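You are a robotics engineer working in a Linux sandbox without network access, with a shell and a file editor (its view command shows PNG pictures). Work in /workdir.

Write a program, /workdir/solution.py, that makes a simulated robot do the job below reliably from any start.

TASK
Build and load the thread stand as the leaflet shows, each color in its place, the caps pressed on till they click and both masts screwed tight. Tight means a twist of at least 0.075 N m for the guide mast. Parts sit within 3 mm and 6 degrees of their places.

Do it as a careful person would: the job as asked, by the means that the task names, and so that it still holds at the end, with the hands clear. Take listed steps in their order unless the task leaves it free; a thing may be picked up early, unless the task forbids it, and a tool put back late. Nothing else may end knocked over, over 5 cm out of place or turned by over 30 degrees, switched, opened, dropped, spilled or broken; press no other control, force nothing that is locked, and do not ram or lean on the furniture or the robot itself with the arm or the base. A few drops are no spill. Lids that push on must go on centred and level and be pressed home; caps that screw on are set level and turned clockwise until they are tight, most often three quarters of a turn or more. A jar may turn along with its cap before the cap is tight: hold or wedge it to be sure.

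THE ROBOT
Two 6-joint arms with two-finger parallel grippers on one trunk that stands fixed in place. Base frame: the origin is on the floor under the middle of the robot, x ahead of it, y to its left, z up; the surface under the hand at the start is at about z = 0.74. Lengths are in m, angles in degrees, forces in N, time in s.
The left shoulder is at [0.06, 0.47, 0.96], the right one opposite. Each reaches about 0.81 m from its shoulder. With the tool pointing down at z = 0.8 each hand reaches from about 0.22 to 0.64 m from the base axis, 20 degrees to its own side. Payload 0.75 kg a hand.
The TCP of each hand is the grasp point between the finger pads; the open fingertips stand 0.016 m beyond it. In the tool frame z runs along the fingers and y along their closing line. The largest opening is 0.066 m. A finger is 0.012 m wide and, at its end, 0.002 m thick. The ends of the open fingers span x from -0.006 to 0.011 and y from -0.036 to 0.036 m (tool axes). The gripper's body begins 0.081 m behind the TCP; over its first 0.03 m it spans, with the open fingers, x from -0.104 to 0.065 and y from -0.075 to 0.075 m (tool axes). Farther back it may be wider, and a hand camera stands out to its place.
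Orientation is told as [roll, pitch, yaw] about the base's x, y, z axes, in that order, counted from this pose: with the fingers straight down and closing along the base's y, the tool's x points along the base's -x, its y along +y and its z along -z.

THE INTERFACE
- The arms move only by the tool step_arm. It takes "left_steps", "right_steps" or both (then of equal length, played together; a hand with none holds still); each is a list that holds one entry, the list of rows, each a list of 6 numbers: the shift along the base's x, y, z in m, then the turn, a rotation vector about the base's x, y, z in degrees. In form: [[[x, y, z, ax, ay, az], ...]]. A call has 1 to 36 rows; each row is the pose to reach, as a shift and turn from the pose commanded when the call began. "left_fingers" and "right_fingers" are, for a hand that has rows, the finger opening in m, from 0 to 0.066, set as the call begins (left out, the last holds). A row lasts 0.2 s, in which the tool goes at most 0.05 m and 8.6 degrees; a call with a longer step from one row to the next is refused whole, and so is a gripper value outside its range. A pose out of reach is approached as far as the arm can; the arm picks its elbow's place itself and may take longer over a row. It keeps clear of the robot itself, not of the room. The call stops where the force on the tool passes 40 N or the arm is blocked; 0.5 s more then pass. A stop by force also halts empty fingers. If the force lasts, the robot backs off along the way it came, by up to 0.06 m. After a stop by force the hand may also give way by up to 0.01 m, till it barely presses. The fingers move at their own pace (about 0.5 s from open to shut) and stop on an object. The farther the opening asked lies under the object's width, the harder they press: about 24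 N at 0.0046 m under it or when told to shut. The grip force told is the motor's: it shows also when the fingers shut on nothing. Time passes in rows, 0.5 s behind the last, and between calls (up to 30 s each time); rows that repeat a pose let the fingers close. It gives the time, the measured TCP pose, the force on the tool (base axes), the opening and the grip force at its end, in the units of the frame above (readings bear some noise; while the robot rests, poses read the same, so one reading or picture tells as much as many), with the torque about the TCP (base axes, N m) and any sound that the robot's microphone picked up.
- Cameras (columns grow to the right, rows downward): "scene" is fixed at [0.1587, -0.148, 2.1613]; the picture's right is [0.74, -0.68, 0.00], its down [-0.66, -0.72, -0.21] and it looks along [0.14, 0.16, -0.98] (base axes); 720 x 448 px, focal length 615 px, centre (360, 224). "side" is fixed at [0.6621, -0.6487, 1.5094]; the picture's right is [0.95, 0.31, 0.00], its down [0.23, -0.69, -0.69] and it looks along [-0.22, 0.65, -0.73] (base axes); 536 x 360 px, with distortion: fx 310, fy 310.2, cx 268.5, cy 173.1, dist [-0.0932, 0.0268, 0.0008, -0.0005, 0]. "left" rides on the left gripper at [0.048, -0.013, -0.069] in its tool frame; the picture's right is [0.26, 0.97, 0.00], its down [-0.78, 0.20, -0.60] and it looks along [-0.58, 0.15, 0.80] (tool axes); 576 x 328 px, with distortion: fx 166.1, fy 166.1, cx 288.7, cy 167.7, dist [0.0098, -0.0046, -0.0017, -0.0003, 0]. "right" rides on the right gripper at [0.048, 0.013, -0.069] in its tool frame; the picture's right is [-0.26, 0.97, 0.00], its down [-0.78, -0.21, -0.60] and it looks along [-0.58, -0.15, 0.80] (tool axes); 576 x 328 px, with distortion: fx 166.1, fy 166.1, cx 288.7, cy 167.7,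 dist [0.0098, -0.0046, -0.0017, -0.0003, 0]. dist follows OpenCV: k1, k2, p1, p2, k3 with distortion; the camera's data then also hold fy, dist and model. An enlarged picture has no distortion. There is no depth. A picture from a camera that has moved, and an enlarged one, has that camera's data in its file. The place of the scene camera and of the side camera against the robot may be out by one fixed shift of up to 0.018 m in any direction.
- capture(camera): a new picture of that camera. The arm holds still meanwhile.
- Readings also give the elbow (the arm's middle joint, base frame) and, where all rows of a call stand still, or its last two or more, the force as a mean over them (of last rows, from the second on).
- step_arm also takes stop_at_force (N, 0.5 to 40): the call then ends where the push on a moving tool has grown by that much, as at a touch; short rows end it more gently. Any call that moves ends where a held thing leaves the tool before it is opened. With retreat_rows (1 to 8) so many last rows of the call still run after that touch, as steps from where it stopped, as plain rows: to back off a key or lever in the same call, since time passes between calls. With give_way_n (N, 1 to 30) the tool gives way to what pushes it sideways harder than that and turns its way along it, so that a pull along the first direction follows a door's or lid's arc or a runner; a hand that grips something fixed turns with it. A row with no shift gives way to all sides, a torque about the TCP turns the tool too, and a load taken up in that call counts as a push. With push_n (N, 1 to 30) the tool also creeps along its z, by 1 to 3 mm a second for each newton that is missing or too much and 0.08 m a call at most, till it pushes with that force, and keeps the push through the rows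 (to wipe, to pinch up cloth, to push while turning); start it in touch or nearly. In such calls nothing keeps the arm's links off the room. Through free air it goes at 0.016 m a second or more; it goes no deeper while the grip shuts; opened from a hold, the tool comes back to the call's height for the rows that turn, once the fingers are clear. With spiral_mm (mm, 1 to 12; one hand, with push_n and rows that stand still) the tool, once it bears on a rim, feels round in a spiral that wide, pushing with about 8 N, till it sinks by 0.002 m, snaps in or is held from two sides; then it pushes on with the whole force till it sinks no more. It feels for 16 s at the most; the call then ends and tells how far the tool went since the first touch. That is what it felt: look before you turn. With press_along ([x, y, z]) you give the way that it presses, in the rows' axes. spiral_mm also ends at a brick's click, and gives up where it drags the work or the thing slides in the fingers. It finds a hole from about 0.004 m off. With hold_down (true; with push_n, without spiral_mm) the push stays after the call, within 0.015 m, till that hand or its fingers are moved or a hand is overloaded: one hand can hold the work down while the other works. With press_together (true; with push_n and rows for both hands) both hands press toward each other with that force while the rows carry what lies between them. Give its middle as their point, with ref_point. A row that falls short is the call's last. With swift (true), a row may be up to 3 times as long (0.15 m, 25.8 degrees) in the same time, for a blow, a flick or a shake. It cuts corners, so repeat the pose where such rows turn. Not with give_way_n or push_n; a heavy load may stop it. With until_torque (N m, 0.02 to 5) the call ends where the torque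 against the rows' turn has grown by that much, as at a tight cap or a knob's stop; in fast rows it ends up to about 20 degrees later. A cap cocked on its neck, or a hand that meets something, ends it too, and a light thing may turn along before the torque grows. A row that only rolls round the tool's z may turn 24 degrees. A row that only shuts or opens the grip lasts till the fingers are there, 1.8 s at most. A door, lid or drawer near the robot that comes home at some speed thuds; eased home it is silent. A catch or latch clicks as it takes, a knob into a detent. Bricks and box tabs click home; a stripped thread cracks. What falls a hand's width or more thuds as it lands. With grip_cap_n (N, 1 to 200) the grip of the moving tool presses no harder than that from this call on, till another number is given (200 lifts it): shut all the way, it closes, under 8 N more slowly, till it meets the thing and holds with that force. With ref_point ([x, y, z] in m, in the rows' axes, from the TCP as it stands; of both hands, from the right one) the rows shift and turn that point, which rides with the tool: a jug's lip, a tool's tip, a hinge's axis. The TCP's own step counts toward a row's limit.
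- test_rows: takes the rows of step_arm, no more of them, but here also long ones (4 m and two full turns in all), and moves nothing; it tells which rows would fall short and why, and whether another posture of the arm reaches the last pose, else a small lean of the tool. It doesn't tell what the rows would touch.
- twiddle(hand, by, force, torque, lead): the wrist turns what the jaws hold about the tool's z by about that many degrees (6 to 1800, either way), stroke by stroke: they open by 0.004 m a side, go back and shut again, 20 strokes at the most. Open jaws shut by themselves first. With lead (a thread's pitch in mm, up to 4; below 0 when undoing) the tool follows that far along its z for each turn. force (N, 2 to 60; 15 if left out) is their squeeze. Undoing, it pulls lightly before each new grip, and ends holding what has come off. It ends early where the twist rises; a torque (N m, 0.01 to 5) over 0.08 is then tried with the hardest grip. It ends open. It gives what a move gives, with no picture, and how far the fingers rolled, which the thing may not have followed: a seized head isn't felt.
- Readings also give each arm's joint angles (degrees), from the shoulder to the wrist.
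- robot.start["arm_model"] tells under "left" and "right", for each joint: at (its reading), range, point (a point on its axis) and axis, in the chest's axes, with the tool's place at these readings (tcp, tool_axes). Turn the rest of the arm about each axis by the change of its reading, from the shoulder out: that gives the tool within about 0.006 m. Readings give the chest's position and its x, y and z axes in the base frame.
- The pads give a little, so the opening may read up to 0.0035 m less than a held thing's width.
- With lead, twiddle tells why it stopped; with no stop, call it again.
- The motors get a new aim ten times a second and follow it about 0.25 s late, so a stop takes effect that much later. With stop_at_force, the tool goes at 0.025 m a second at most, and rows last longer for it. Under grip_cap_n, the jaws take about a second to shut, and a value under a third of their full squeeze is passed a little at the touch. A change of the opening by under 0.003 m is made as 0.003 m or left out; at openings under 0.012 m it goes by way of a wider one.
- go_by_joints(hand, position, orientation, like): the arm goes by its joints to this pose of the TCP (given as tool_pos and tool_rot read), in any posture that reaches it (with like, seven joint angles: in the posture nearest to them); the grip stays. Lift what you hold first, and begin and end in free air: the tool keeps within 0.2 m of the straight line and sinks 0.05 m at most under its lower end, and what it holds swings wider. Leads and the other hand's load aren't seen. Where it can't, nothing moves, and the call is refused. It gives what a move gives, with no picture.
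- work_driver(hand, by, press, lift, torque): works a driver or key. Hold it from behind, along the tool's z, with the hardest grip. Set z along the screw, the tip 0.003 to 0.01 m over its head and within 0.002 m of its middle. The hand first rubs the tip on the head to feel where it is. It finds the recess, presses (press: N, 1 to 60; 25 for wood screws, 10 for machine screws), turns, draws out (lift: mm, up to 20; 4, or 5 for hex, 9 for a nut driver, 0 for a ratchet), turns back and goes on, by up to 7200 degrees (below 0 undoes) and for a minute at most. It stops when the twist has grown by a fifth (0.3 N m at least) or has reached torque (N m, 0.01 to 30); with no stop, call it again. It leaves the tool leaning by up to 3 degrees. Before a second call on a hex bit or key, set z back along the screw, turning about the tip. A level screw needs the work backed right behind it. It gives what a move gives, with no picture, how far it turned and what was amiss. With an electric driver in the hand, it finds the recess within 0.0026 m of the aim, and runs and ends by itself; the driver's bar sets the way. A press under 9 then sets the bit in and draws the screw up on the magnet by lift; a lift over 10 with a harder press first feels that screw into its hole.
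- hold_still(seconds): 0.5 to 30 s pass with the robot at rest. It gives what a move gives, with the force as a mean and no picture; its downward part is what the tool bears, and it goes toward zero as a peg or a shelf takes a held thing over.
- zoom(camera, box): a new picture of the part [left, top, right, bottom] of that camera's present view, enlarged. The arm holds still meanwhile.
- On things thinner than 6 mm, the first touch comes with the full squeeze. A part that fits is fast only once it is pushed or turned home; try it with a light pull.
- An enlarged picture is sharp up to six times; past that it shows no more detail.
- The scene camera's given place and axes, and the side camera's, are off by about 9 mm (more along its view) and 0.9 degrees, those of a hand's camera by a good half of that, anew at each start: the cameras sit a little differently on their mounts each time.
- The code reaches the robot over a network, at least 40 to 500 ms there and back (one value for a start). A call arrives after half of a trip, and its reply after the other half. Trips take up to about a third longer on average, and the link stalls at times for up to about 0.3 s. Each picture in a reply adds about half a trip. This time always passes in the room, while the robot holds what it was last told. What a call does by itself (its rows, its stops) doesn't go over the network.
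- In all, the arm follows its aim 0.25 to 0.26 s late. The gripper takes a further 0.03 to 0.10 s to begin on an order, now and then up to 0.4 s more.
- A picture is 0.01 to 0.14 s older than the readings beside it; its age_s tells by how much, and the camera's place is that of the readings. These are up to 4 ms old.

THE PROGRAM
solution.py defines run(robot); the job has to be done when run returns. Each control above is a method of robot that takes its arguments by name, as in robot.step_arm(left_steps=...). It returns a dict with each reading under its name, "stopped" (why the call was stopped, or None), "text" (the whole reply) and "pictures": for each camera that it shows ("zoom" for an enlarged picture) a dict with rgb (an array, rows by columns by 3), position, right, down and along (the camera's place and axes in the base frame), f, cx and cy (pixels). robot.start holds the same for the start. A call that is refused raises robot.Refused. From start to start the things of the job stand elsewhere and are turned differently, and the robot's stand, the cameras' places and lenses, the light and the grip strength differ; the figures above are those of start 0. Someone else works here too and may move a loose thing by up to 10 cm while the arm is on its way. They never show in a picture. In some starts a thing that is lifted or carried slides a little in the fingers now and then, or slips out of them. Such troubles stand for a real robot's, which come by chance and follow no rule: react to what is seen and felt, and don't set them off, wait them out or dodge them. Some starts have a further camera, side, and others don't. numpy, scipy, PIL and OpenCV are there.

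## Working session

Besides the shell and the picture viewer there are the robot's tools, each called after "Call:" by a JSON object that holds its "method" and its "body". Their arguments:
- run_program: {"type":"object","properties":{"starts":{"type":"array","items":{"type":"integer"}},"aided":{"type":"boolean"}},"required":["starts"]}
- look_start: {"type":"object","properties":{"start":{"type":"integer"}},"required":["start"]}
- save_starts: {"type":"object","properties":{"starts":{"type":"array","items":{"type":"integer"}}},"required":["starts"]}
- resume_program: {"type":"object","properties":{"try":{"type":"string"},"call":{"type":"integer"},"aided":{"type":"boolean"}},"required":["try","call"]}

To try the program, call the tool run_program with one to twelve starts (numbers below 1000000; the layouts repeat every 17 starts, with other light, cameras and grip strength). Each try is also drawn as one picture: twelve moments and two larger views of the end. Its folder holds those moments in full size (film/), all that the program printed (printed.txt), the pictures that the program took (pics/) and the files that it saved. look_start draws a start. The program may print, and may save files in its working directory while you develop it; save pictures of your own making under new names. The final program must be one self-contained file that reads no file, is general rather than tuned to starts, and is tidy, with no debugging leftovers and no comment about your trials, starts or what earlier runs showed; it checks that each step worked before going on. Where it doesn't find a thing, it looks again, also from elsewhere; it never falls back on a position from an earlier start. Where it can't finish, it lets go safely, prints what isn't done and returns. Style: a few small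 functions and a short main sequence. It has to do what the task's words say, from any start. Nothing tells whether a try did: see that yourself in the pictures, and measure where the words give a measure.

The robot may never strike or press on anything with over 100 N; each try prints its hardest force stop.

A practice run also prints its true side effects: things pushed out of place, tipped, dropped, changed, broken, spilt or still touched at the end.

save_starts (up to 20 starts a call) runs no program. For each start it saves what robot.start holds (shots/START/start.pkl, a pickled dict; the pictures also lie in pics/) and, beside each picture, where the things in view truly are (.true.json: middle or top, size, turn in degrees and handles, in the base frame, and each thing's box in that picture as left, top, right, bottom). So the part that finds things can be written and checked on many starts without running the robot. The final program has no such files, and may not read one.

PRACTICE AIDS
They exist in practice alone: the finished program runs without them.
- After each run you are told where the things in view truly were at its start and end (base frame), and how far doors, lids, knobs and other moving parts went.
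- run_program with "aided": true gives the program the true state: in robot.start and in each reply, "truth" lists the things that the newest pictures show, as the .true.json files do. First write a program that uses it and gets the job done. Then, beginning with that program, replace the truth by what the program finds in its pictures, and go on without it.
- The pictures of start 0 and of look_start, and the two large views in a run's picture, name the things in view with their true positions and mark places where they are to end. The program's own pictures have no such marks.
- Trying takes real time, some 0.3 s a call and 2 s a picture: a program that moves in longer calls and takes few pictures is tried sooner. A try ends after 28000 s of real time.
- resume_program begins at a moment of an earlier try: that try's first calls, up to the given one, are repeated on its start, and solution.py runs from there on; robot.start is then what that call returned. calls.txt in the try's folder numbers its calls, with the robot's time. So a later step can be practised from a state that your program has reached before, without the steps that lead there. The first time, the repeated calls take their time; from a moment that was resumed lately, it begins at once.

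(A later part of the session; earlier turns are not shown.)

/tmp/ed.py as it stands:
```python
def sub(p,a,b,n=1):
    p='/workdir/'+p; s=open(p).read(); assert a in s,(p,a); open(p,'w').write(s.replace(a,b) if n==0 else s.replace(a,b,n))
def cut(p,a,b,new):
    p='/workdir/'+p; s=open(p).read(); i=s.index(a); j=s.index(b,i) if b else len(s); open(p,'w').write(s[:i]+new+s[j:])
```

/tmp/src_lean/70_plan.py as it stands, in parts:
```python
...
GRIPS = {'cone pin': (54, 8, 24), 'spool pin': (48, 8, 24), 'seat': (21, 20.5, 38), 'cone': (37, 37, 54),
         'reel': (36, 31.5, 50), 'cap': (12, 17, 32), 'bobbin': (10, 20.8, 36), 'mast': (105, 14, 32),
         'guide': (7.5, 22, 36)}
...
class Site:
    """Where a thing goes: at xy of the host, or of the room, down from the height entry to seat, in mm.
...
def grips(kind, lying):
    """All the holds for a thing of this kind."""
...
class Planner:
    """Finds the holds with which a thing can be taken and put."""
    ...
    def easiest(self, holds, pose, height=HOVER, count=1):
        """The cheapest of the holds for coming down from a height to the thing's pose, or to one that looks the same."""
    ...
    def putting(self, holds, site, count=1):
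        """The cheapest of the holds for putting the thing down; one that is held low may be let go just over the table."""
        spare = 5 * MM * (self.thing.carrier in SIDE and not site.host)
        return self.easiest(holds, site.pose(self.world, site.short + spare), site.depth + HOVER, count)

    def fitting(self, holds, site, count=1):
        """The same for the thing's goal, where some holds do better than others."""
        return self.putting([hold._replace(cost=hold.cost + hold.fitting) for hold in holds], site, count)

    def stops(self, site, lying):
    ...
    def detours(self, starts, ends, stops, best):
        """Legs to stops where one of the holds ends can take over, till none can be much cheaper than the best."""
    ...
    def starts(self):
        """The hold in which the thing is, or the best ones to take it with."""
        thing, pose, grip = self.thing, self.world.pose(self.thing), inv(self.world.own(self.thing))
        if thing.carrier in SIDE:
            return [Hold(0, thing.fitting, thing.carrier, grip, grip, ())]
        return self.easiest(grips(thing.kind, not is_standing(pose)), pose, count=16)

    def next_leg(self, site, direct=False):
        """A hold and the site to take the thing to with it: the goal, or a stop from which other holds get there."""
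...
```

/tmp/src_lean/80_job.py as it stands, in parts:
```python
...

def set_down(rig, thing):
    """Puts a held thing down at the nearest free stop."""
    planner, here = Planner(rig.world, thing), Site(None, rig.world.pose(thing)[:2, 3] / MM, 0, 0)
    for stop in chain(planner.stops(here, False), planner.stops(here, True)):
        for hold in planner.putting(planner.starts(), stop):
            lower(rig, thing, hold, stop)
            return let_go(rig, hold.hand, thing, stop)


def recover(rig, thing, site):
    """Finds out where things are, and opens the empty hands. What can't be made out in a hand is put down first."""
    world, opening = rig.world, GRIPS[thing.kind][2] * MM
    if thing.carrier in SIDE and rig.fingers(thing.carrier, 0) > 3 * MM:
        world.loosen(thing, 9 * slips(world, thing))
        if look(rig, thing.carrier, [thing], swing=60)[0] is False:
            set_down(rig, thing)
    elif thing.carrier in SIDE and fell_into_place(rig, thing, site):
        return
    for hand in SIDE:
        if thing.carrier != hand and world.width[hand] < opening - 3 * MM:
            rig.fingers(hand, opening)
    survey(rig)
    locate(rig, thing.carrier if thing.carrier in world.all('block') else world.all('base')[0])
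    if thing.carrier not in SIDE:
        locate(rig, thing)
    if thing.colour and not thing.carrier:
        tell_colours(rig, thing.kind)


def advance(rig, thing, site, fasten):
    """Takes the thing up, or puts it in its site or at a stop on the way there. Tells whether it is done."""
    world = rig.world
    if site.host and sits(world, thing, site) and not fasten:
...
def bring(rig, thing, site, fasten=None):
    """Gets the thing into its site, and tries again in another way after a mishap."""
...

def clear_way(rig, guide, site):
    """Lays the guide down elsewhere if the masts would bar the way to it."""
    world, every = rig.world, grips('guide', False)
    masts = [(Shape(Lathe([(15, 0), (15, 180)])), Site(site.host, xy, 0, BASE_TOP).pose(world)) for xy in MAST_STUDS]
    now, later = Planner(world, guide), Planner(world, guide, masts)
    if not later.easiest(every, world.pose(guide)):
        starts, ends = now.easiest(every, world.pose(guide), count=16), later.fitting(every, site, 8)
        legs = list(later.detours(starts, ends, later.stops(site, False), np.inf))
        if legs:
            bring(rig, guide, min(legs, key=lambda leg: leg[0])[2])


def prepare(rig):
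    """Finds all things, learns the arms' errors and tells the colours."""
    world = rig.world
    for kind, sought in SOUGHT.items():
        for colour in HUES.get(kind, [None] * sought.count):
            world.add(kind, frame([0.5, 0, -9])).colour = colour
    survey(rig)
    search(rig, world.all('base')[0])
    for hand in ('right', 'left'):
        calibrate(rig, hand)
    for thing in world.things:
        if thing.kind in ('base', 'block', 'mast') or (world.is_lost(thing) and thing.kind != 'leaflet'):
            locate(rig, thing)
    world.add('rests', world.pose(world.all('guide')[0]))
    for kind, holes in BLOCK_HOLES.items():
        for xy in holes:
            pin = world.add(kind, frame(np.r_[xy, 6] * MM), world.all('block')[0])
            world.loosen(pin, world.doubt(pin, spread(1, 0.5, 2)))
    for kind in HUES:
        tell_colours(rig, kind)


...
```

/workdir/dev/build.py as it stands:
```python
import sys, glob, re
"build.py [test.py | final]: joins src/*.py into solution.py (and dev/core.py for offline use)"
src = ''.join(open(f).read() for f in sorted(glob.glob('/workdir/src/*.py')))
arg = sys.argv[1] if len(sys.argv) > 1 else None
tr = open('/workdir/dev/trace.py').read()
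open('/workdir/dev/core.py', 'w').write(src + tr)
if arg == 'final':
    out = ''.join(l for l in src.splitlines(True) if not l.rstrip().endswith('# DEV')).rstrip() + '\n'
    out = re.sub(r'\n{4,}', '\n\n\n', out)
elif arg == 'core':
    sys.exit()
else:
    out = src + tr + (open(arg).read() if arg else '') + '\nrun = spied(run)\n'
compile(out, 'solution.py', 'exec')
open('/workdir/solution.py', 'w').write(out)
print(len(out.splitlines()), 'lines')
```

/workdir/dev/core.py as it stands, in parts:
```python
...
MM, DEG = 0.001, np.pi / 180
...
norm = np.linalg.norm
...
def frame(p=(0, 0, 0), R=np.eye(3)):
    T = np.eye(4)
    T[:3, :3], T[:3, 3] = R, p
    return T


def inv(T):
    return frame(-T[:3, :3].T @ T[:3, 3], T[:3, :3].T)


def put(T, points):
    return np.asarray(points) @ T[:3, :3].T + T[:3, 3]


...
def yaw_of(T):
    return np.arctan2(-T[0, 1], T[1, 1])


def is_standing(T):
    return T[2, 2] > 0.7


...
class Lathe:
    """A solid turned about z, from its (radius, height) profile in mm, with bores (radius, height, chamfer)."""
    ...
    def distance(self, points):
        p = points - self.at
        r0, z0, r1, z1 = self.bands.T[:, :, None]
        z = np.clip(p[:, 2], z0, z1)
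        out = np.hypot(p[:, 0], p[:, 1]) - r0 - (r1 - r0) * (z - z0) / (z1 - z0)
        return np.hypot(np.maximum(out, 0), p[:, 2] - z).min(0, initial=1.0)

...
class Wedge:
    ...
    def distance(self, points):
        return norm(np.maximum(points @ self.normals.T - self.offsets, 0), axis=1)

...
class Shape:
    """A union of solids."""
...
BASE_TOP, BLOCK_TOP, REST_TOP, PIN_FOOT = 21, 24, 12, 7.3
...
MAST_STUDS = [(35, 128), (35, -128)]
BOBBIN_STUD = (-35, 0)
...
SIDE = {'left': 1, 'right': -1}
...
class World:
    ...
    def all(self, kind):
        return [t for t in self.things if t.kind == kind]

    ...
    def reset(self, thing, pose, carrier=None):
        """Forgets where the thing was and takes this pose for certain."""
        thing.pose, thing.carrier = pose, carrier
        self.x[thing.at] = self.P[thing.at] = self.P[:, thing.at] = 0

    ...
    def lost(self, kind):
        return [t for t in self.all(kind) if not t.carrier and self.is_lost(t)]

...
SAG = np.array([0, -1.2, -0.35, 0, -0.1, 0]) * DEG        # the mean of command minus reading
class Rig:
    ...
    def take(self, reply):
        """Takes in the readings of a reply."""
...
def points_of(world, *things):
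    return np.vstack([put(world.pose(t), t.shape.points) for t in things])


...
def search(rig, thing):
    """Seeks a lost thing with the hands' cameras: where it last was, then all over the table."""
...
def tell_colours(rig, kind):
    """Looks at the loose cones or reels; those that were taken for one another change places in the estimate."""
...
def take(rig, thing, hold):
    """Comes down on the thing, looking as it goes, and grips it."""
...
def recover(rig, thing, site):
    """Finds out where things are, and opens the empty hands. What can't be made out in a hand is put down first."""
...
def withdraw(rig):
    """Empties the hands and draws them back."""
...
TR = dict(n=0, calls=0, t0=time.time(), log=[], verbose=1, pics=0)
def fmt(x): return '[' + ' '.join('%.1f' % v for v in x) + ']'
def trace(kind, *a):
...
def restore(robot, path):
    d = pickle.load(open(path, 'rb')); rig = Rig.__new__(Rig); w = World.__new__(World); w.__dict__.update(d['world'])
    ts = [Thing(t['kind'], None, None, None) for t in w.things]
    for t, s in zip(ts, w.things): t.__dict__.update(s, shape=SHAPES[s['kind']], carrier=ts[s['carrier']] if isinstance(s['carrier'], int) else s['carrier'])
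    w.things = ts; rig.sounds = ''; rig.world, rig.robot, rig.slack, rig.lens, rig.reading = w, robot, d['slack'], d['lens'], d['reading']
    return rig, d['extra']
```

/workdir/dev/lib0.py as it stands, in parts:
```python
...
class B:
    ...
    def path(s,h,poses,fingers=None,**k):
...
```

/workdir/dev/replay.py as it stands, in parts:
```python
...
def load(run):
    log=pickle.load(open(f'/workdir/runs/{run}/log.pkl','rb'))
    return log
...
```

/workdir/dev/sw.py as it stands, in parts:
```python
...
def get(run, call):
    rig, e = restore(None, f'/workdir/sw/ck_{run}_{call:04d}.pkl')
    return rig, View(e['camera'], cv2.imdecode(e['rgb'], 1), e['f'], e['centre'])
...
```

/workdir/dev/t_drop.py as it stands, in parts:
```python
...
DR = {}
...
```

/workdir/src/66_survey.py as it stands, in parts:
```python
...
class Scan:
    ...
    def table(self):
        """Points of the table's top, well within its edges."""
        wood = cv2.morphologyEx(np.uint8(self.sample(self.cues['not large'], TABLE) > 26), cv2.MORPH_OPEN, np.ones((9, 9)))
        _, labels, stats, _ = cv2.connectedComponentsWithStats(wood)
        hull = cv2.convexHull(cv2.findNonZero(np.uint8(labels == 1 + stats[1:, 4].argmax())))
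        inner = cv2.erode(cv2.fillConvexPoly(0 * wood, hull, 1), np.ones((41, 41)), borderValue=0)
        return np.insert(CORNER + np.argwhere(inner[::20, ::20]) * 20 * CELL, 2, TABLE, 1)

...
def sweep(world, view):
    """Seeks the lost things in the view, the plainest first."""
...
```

```bash
cd /workdir; cat > /tmp/e6.py <<'EOF'
exec(open('/tmp/ed.py').read())
cut('src/80_job.py', 'def clear_way(', 'def prepare(', '''def lay_aside(rig, planner, ends, near):
    """Brings the planner's thing to a stop near a site, from which one of the holds ends can take it on."""
    world, thing = rig.world, planner.thing
    stops = planner.stops(near, not is_standing(world.pose(thing)))
    legs = list(planner.detours(Planner(world, thing).starts(), ends, stops, np.inf))
    if legs:
        bring(rig, thing, min(legs, key=lambda leg: leg[0])[2])


def make_room(rig, thing):
    """Lays aside the nearest loose part, if that may be what keeps the hands from the thing."""
    world, pose = rig.world, rig.world.pose(thing)
    gaps = {t: thing.shape.distance(put(inv(pose), points_of(world, t))).min() for t in world.things
            if t.kind in GRIPS and not t.carrier and t is not thing}
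    if gaps and min(gaps.values()) < 0.08:
        other, radius = min(gaps, key=gaps.get), thing.shape.radius / MM + 50
        room = Shape(Lathe([(radius, -30), (radius, 60)])), frame(put(pose, thing.shape.middle))
        ends = grips(other.kind, not is_standing(other.pose))
        lay_aside(rig, Planner(world, other, [room]), ends, here(world, other))


def clear_way(rig, guide, site):
    """Lays the guide down elsewhere if the masts would bar the way to it."""
    world, every = rig.world, grips('guide', False)
    masts = [(Shape(Lathe([(15, 0), (15, 180)])), Site(site.host, xy, 0, BASE_TOP).pose(world)) for xy in MAST_STUDS]
    later = Planner(world, guide, masts)
    if not later.easiest(every, world.pose(guide)):
        lay_aside(rig, later, later.fitting(every, site, 8), site)


''')
sub('src/80_job.py', '''def set_down(rig, thing):
    """Puts a held thing down at the nearest free stop."""
    planner, here = Planner(rig.world, thing), Site(None, rig.world.pose(thing)[:2, 3] / MM, 0, 0)
    for stop in chain(planner.stops(here, False), planner.stops(here, True)):
''', '''def here(world, thing):
    return Site(None, world.pose(thing)[:2, 3] / MM, 0, 0)


def set_down(rig, thing):
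    """Puts a held thing down at the nearest free stop."""
    planner, near = Planner(rig.world, thing), here(rig.world, thing)
    for stop in chain(planner.stops(near, False), planner.stops(near, True)):
''')
sub('src/80_job.py', '''        tell_colours(rig, thing.kind)


def advance''', '''        tell_colours(rig, thing.kind)
    if not Planner(world, thing).starts():
        make_room(rig, thing)


def advance''')
sub('src/70_plan.py', '''        """The same for the thing's goal, where some holds do better than others."""
        return self.putting([hold._replace(cost=hold.cost + hold.fitting) for hold in holds], site, count)
''', '''        """The same for the thing's goal, where some holds do better than others, unless it is only a stop on the table."""
        return self.putting([hold._replace(cost=hold.cost + hold.fitting) if site.host else hold for hold in holds],
                            site, count)
''')
EOF
python /tmp/e6.py; python dev/build.py core; cat > /tmp/t157.py <<'EOF'
import sys; sys.path.insert(0,'/workdir/dev')
from sw import *
core.TR['draw']=0
import time
rig,e=restore(None,'/workdir/runs/047_start157/ck_462.pkl'); w=rig.world
b=w.all('bobbin')[0]
def fake(rig, thing, stop):
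    print('bring', thing, fmt(stop.pose(w)[:3,3]/MM), 'yaw %.0f'%(yaw_of(stop.pose(w))/DEG))
    hold, goal = Planner(w, thing).next_leg(stop); print(hold.hand, hold.cost, goal is stop)
    w.reset(thing, stop.pose(w))
core.bring=fake
t0=time.time(); make_room(rig,b); print(time.time()-t0, [h.cost for h in Planner(w,b).starts()])
top = Site(w.all('base')[0], (35, 0), 196, 182); clear_way(rig, w.all('guide')[0], top)
rig, v = get('047_start166', 312); w = rig.world; t = w.lost('cone')[0]; sweep(w, v)
pin=[p for p in w.all('cone pin') if not any(c.carrier is p for c in w.all('cone'))][0]
site=Site(pin,(0,0),90,17.5)
p=Planner(w,t); print([('%.1f'%h.cost) for h in p.starts()])
hold,goal=p.next_leg(site); print(hold.hand,hold.cost,goal is site,fmt(goal.pose(w)[:3,3]/MM),goal.pose(w)[2,2])
EOF
python /tmp/t157.py; cat dev/t_drop.py dev/t_cap.py | head -50
```

```text
bring guide [599.1 168.5 740.0] yaw 45
left 2.4424682648348552 True
2.384819746017456 [np.float64(1.3906571869932285), np.float64(1.517954196137114), np.float64(5.405399419088155)]
#0 scan cone |43,43,37,38,92L,57L,63L,58L,64L
#0 scan cone |43,43,37,38,92L,57L,63L,58L,64L
#0 scan cone |43,43,37,38,92L,57L,63L,58L,64L
   see 1 #0 l cone n134 sh 0.75 sur 2.7 d[-20.0 3.6 1.9] r[5.8 21.6 -1.6]
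['0.6', '0.7', '0.9', '1.0', '1.1', '1.1', '1.1', '1.1', '1.2', '1.2', '1.3', '1.3', '1.3', '1.4', '1.4', '1.5']
left 1.3460408331345022 False [508.4 169.0 762.1] -0.09584575252022395

# ---- deliberate drops
_lower, _drive, _bring = lower, Rig.drive, bring
DR = {}
def lower(rig, thing, hold, site):
    if 'rng' not in DR:
        DR['rng'] = rng = np.random.default_rng(int(abs(sum(rig.robot.start['left_tool_pos']) + sum(rig.robot.start['right_ft_force'])) * 1e4))
        kinds = ['cone pin', 'seat', 'cone', 'spool pin', 'reel', 'cap', 'bobbin', 'mast', 'guide']
        p = np.array(DROP_P, float)
        DR['plan'] = list(rng.choice(kinds, DROP_N, replace=False, p=p / p.sum()))
    rng = DR['rng']
    if thing.kind in DR['plan'] and rng.random() < 1.01 / sum(not t.done for t in rig.world.all(thing.kind)):
        DR['plan'].remove(thing.kind); DR['armed'] = thing
    return _lower(rig, thing, hold, site)
def drive(rig, hand, path, *a, **k):
    thing = DR.get('armed')
    if thing is None or thing.carrier != hand: return _drive(rig, hand, path, *a, **k)
    DR['armed'] = None; corners = [rig.world.q[hand], *path]
    dense = np.vstack([np.linspace(a, b, 2 + int(abs(b - a).max() / (2 * DEG)))[1:] for a, b in zip(corners, corners[1:])])
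    n = max(1, int(DR['rng'].uniform(0, 0.9) * len(dense)))
    _drive(rig, hand, [*dense[:n:3], dense[n - 1]])
    print('DROP', thing, 'at', fmt(put(rig.world.pose(thing), thing.shape.middle) / MM), 'call', TR['calls'])
    _drive(rig, hand, [dense[min(n + 2, len(dense) - 1)]], min(OPEN, rig.world.width[hand] + 0.03))
    rig.fingers(hand, 0)
    raise Failed('it was dropped')
Rig.drive = drive
def bring(rig, thing, site, fasten=None):
    try: _bring(rig, thing, site, fasten)
    except Failed as e:
        if thing.kind in ('cone pin', 'spool pin', 'mast', 'guide') or thing.carrier in SIDE: raise
        print('SKIP', thing, e)
DROP_P, DROP_N = [2.5, 0.3, 2, 2.5, 0.6, 0.3, 0.3, 0.6, 0.3], 3
def run(robot):
    import glob
    q=np.array(robot.start['right_tool_pos'])
    best=min(glob.glob('/workdir/runs/033_start*/ck_[0-9]*.pkl'),key=lambda f:norm(np.array(pickle.load(open(f,'rb'))['reading']['right_tool_pos'])-q))
    rig,_=restore(robot,best); world=rig.world; print(best)
    cap=next(t for t in world.all('cap') if t.carrier in SIDE)
    pins=[p for p in world.all('spool pin') if not any(c.carrier is p for c in world.all('cap'))]
    mid=np.mean([world.pose(t)[:3,3] for t in world.all('cap')],0)
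    pins.sort(key=lambda p:-norm(world.pose(p)[:3,3]-mid))
    for pin in pins:
        site=Site(pin,(0,0),76,65,3)
        bring(rig,cap if not cap.done else nearest(world,'cap',site),site,click_on)
```

```bash
cd /workdir; python - <<'EOF'
import glob,re,collections
for f in sorted(glob.glob('runs/0[34]*_start*/trace.txt')):
    leg='';L=open(f).read().splitlines()
    for i,l in enumerate(L):
        if '== leg' in l: leg=l
        if 'TEXT' in l and 'left the tool' in l and 'DROP' not in ''.join(L[max(0,i-4):i+2]):
            print(f[5:-10], leg[:60], re.search(r'row \d+',l).group(), '| gave up' if any('Giving up' in x for x in L) else '')
EOF
python dev/ck.py 047_start166 287
```

```text
031_start35  row 7 
037_start71 #141 == leg cone pin right cost 0.3 goal held t193 row 6 | gave up
037_start77 #358 == leg seat left cost 2.8 goal held t523 row 1 | gave up
037_start77 #515 == leg red cone left cost 0.3 goal held t778 row 12 | gave up
038_start86 #196 == leg blue cone right cost 14.0 goal  t379 row 6 
039_start101 #216 == leg blue cone right cost 0.8 goal  t395 row 6 | gave up
039_start101 #296 == leg yellow cone right cost 0.4 goal held t545 row 7 | gave up
039_start98 #851 == leg mast right cost 24.1 stop  t1580 row 3 | gave up
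040_start115 #230 == leg blue cone right cost 0.5 goal  t379 row 6 
040_start115 #263 == leg blue cone right cost 0.4 goal held t430 row 6 
042_start145 #98 == leg cone pin left cost 3.3 stop  t278 row 6 
042_start149 #885 == leg mast right cost 1.5 stop held t1609 row 6 
042_start155 #267 == leg seat left cost 0.6 goal held t638 row 9 
047_start166 #286 == leg red cone left cost 0.4 goal held t527 row 8 | gave up
047_start173 #563 == leg mast right cost 1.5 stop held t1008 row 9 
047_start175 #154 == leg seat left cost 5.9 goal  t272 row 6 
047_start175 #185 == leg seat left cost 6.2 goal  t326 row 6 
CK 287 call 287
resume at call 287
```

```bash
cd /workdir; cat > dev/t_resume.py <<'EOF'
def run(robot):
    import glob
    at = lambda r: np.r_[r['right_tool_pos'], r['left_tool_pos']]
    best = min(glob.glob('/workdir/runs/047_start*/ck_[0-9]*.pkl'), key=lambda f: norm(at(pickle.load(open(f, 'rb'))['reading']) - at(robot.start)))
    rig, _ = restore(robot, best); world = rig.world; print(best)
    base = world.all('base')[0]
    if '166' in best:
        thing = next(t for t in world.things if t.carrier in SIDE)
        rig.take(robot.start); rig.slack['left'] = -SAG
        pin = [p for p in world.all('cone pin') if not any(c.carrier is p for c in world.all('cone'))][0]
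        site = Site(pin, (0, 0), 90, 17.5)
        recover(rig, thing, site); bring(rig, thing, site)
    else:
        thing, site = world.all('bobbin')[0], Site(base, BOBBIN_STUD, 39.5, BASE_TOP, 8)
        bring(rig, thing, site)
        clear_way(rig, world.all('guide')[0], Site(base, (35, 0), 196, 182))
    withdraw(rig)
EOF
python dev/build.py dev/t_resume.py
```

```text
2059 lines
```

Call:
{"method": "resume_program", "body": {"try": "047_start166", "call": 287}}

```text
start 166: the program ran to its end; ended at 533 s after 1 calls; force stops 0; side effects: none; picture: runs/048_start166/film.png
truly, at the start (base frame, m): thread stand base middle [0.519, -0.019, 0.759], turned -91.0 degrees; cone pin middle [0.446, -0.289, 0.791], turned -99.0 degrees; cone seat middle [0.378, 0.105, 0.756], turned -80.0 degrees; thread cone middle [0.537, 0.362, 0.775], turned 11.0 degrees; cone pin middle [0.438, -0.338, 0.791], turned -99.0 degrees; cone seat middle [0.376, 0.35, 0.756], turned -9.0 degrees; thread cone middle [0.358, 0.268, 0.775], turned 167.0 degrees; cone pin middle [0.43, -0.388, 0.791], turned -99.0 degrees; cone seat middle [0.439, 0.219, 0.756], turned 163.0 degrees; thread cone middle [0.363, -0.017, 0.775], turned 65.0 degrees; spool pin middle [0.393, -0.306, 0.784], turned -99.0 degrees; thread reel middle [0.681, 0.153, 0.765], turned 76.0 degrees; spool pin middle [0.385, -0.355, 0.784], turned -99.0 degrees; thread reel middle [0.599, 0.224, 0.765], turned 152.0 degrees; wound bobbin middle [0.398, -0.489, 0.746], turned 124.0 degrees; thread guide middle [0.647, -0.118, 0.756], turned -86.0 degrees
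truly, at the end (base frame, m): thread stand base middle [0.519, -0.019, 0.759], turned -91.0 degrees; cone pin middle [0.555, 0.051, 0.793], turned -69.0 degrees; cone seat middle [0.551, -0.089, 0.778], turned -94.0 degrees; thread cone middle [0.512, 0.169, 0.766], turned 19.0 degrees; cone pin middle [0.555, -0.019, 0.793], turned -12.0 degrees; cone seat middle [0.555, 0.05, 0.778], turned -18.0 degrees; thread cone middle [0.555, -0.018, 0.801], turned -163.0 degrees; cone pin middle [0.552, -0.089, 0.793], turned -113.0 degrees; cone seat middle [0.554, -0.019, 0.778], turned -131.0 degrees; thread cone middle [0.551, -0.089, 0.801], turned 52.0 degrees; spool pin middle [0.394, -0.305, 0.784], turned -98.0 degrees; thread reel middle [0.681, 0.153, 0.765], turned 76.0 degrees; spool pin middle [0.386, -0.355, 0.784], turned -98.0 degrees; thread reel middle [0.599, 0.224, 0.765], turned 152.0 degrees; wound bobbin middle [0.398, -0.489, 0.746], turned 124.0 degrees; thread guide middle [0.647, -0.118, 0.756], turned -86.0 degrees
EXC TypeError('cannot unpack non-iterable NoneType object')
/workdir/runs/047_start166/ck_287.pkl
real time 330 s, cpu 1 s, calls 1
```

```bash
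cd /workdir; sed -i "s/        rig.take(robot.start); /        thing.home = np.eye(4), None; rig.take(robot.start); /" dev/t_resume.py; python dev/build.py dev/t_resume.py
```

```text
2059 lines
```

Call:
{"method": "resume_program", "body": {"try": "047_start166", "call": 287}}

```text
start 166: the program ran to its end; ended at 671 s after 80 calls; force stops 0; side effects: none; picture: runs/049_start166/film.png
truly, at the start (base frame, m): thread stand base middle [0.519, -0.019, 0.759], turned -91.0 degrees; cone pin middle [0.446, -0.289, 0.791], turned -99.0 degrees; cone seat middle [0.378, 0.105, 0.756], turned -80.0 degrees; thread cone middle [0.537, 0.362, 0.775], turned 11.0 degrees; cone pin middle [0.438, -0.338, 0.791], turned -99.0 degrees; cone seat middle [0.376, 0.35, 0.756], turned -9.0 degrees; thread cone middle [0.358, 0.268, 0.775], turned 167.0 degrees; cone pin middle [0.43, -0.388, 0.791], turned -99.0 degrees; cone seat middle [0.439, 0.219, 0.756], turned 163.0 degrees; thread cone middle [0.363, -0.017, 0.775], turned 65.0 degrees; spool pin middle [0.393, -0.306, 0.784], turned -99.0 degrees; thread reel middle [0.681, 0.153, 0.765], turned 76.0 degrees; spool pin middle [0.385, -0.355, 0.784], turned -99.0 degrees; thread reel middle [0.599, 0.224, 0.765], turned 152.0 degrees; wound bobbin middle [0.398, -0.489, 0.746], turned 124.0 degrees; thread guide middle [0.647, -0.118, 0.756], turned -86.0 degrees
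truly, at the end (base frame, m): thread stand base middle [0.519, -0.019, 0.759], turned -91.0 degrees; cone pin middle [0.555, 0.051, 0.793], turned -69.0 degrees; cone seat middle [0.551, -0.089, 0.778], turned -94.0 degrees; thread cone middle [0.556, 0.05, 0.801], turned -150.0 degrees; cone seat middle [0.555, 0.05, 0.778], turned -18.0 degrees; thread cone middle [0.555, -0.018, 0.801], turned -163.0 degrees; cone seat middle [0.554, -0.019, 0.778], turned -131.0 degrees; thread cone middle [0.551, -0.089, 0.801], turned 52.0 degrees; spool pin middle [0.394, -0.305, 0.784], turned -98.0 degrees; thread reel middle [0.681, 0.153, 0.765], turned 76.0 degrees; spool pin middle [0.386, -0.355, 0.784], turned -98.0 degrees; thread reel middle [0.599, 0.224, 0.765], turned 152.0 degrees; wound bobbin middle [0.398, -0.489, 0.746], turned 124.0 degrees; thread guide middle [0.647, -0.118, 0.756], turned -86.0 degrees; spool cap middle [0.605, -0.305, 0.748], turned 109.0 degrees; spool cap middle [0.669, -0.39, 0.748], turned -164.0 degrees
/workdir/runs/047_start166/ck_287.pkl
real time 133 s, cpu 30 s, calls 80
```

Call:
{"method": "resume_program", "body": {"try": "047_start157", "call": 462}}

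```text
start 157: the program ran to its end; ended at 889 s after 87 calls; force stops 0; side effects: none; picture: runs/050_start157/film.png
truly, at the start (base frame, m): thread stand base middle [0.475, -0.008, 0.759], turned 89.0 degrees; cone pin middle [0.503, -0.23, 0.791], turned -95.0 degrees; cone seat middle [0.324, -0.126, 0.756], turned 158.0 degrees; thread cone middle [0.35, 0.433, 0.775], turned -129.0 degrees; cone pin middle [0.499, -0.28, 0.791], turned -95.0 degrees; cone seat middle [0.56, 0.476, 0.756], turned -155.0 degrees; thread cone middle [0.515, 0.275, 0.775], turned -5.0 degrees; cone pin middle [0.495, -0.33, 0.791], turned -95.0 degrees; cone seat middle [0.302, 0.202, 0.756], turned -23.0 degrees; thread cone middle [0.385, 0.291, 0.775], turned -9.0 degrees; spool pin middle [0.451, -0.251, 0.784], turned -95.0 degrees; thread reel middle [0.581, 0.391, 0.765], turned -177.0 degrees; spool pin middle [0.447, -0.301, 0.784], turned -95.0 degrees; thread reel middle [0.584, 0.18, 0.765], turned -104.0 degrees; wound bobbin middle [0.675, -0.215, 0.746], turned 77.0 degrees; thread guide middle [0.617, -0.019, 0.756], turned -80.0 degrees
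truly, at the end (base frame, m): thread stand base middle [0.475, -0.007, 0.759], turned 89.0 degrees; cone pin middle [0.441, 0.063, 0.793], turned -25.0 degrees; cone seat middle [0.44, -0.077, 0.778], turned 155.0 degrees; thread cone middle [0.44, -0.078, 0.801], turned -158.0 degrees; cone pin middle [0.439, -0.007, 0.793], turned -33.0 degrees; cone seat middle [0.441, 0.062, 0.778], turned 155.0 degrees; thread cone middle [0.439, -0.007, 0.801], turned -71.0 degrees; cone pin middle [0.439, -0.077, 0.793], turned -55.0 degrees; cone seat middle [0.439, -0.007, 0.778], turned 29.0 degrees; thread cone middle [0.442, 0.062, 0.801], turned -44.0 degrees; spool pin middle [0.511, 0.062, 0.786], turned -44.0 degrees; thread reel middle [0.508, -0.079, 0.787], turned 141.0 degrees; spool pin middle [0.509, -0.078, 0.786], turned -100.0 degrees; thread reel middle [0.51, 0.063, 0.787], turned -88.0 degrees; wound bobbin middle [0.51, -0.008, 0.768], turned 72.0 degrees; thread guide middle [0.601, 0.166, 0.744], turned -45.0 degrees
/workdir/runs/047_start157/ck_462.pkl
Trying again, as no hand can bring the bobbin to its place.
real time 731 s, cpu 29 s, calls 87
```

```bash
cd /workdir; sed -i 's/^DROP_P, DROP_N = .*/DROP_P, DROP_N = [1.5, 1.5, 2, 1, 1.5, 1, 1, 2, 3], 4/' dev/t_drop.py; python - <<'EOF'
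exec(open('/tmp/ed.py').read())
sub('/workdir/dev/t_drop.py', "if thing.kind in DR['plan'] and rng.random()", "if thing.kind in DR['plan'] and site.host and rng.random()")
EOF
python dev/build.py dev/t_drop.py
```

```text
2074 lines
Traceback (most recent call last):
  File "<stdin>", line 2, in <module>
  File "<string>", line 2, in sub
FileNotFoundError: [Errno 2] No such file or directory: '/workdir//workdir/dev/t_drop.py'
```

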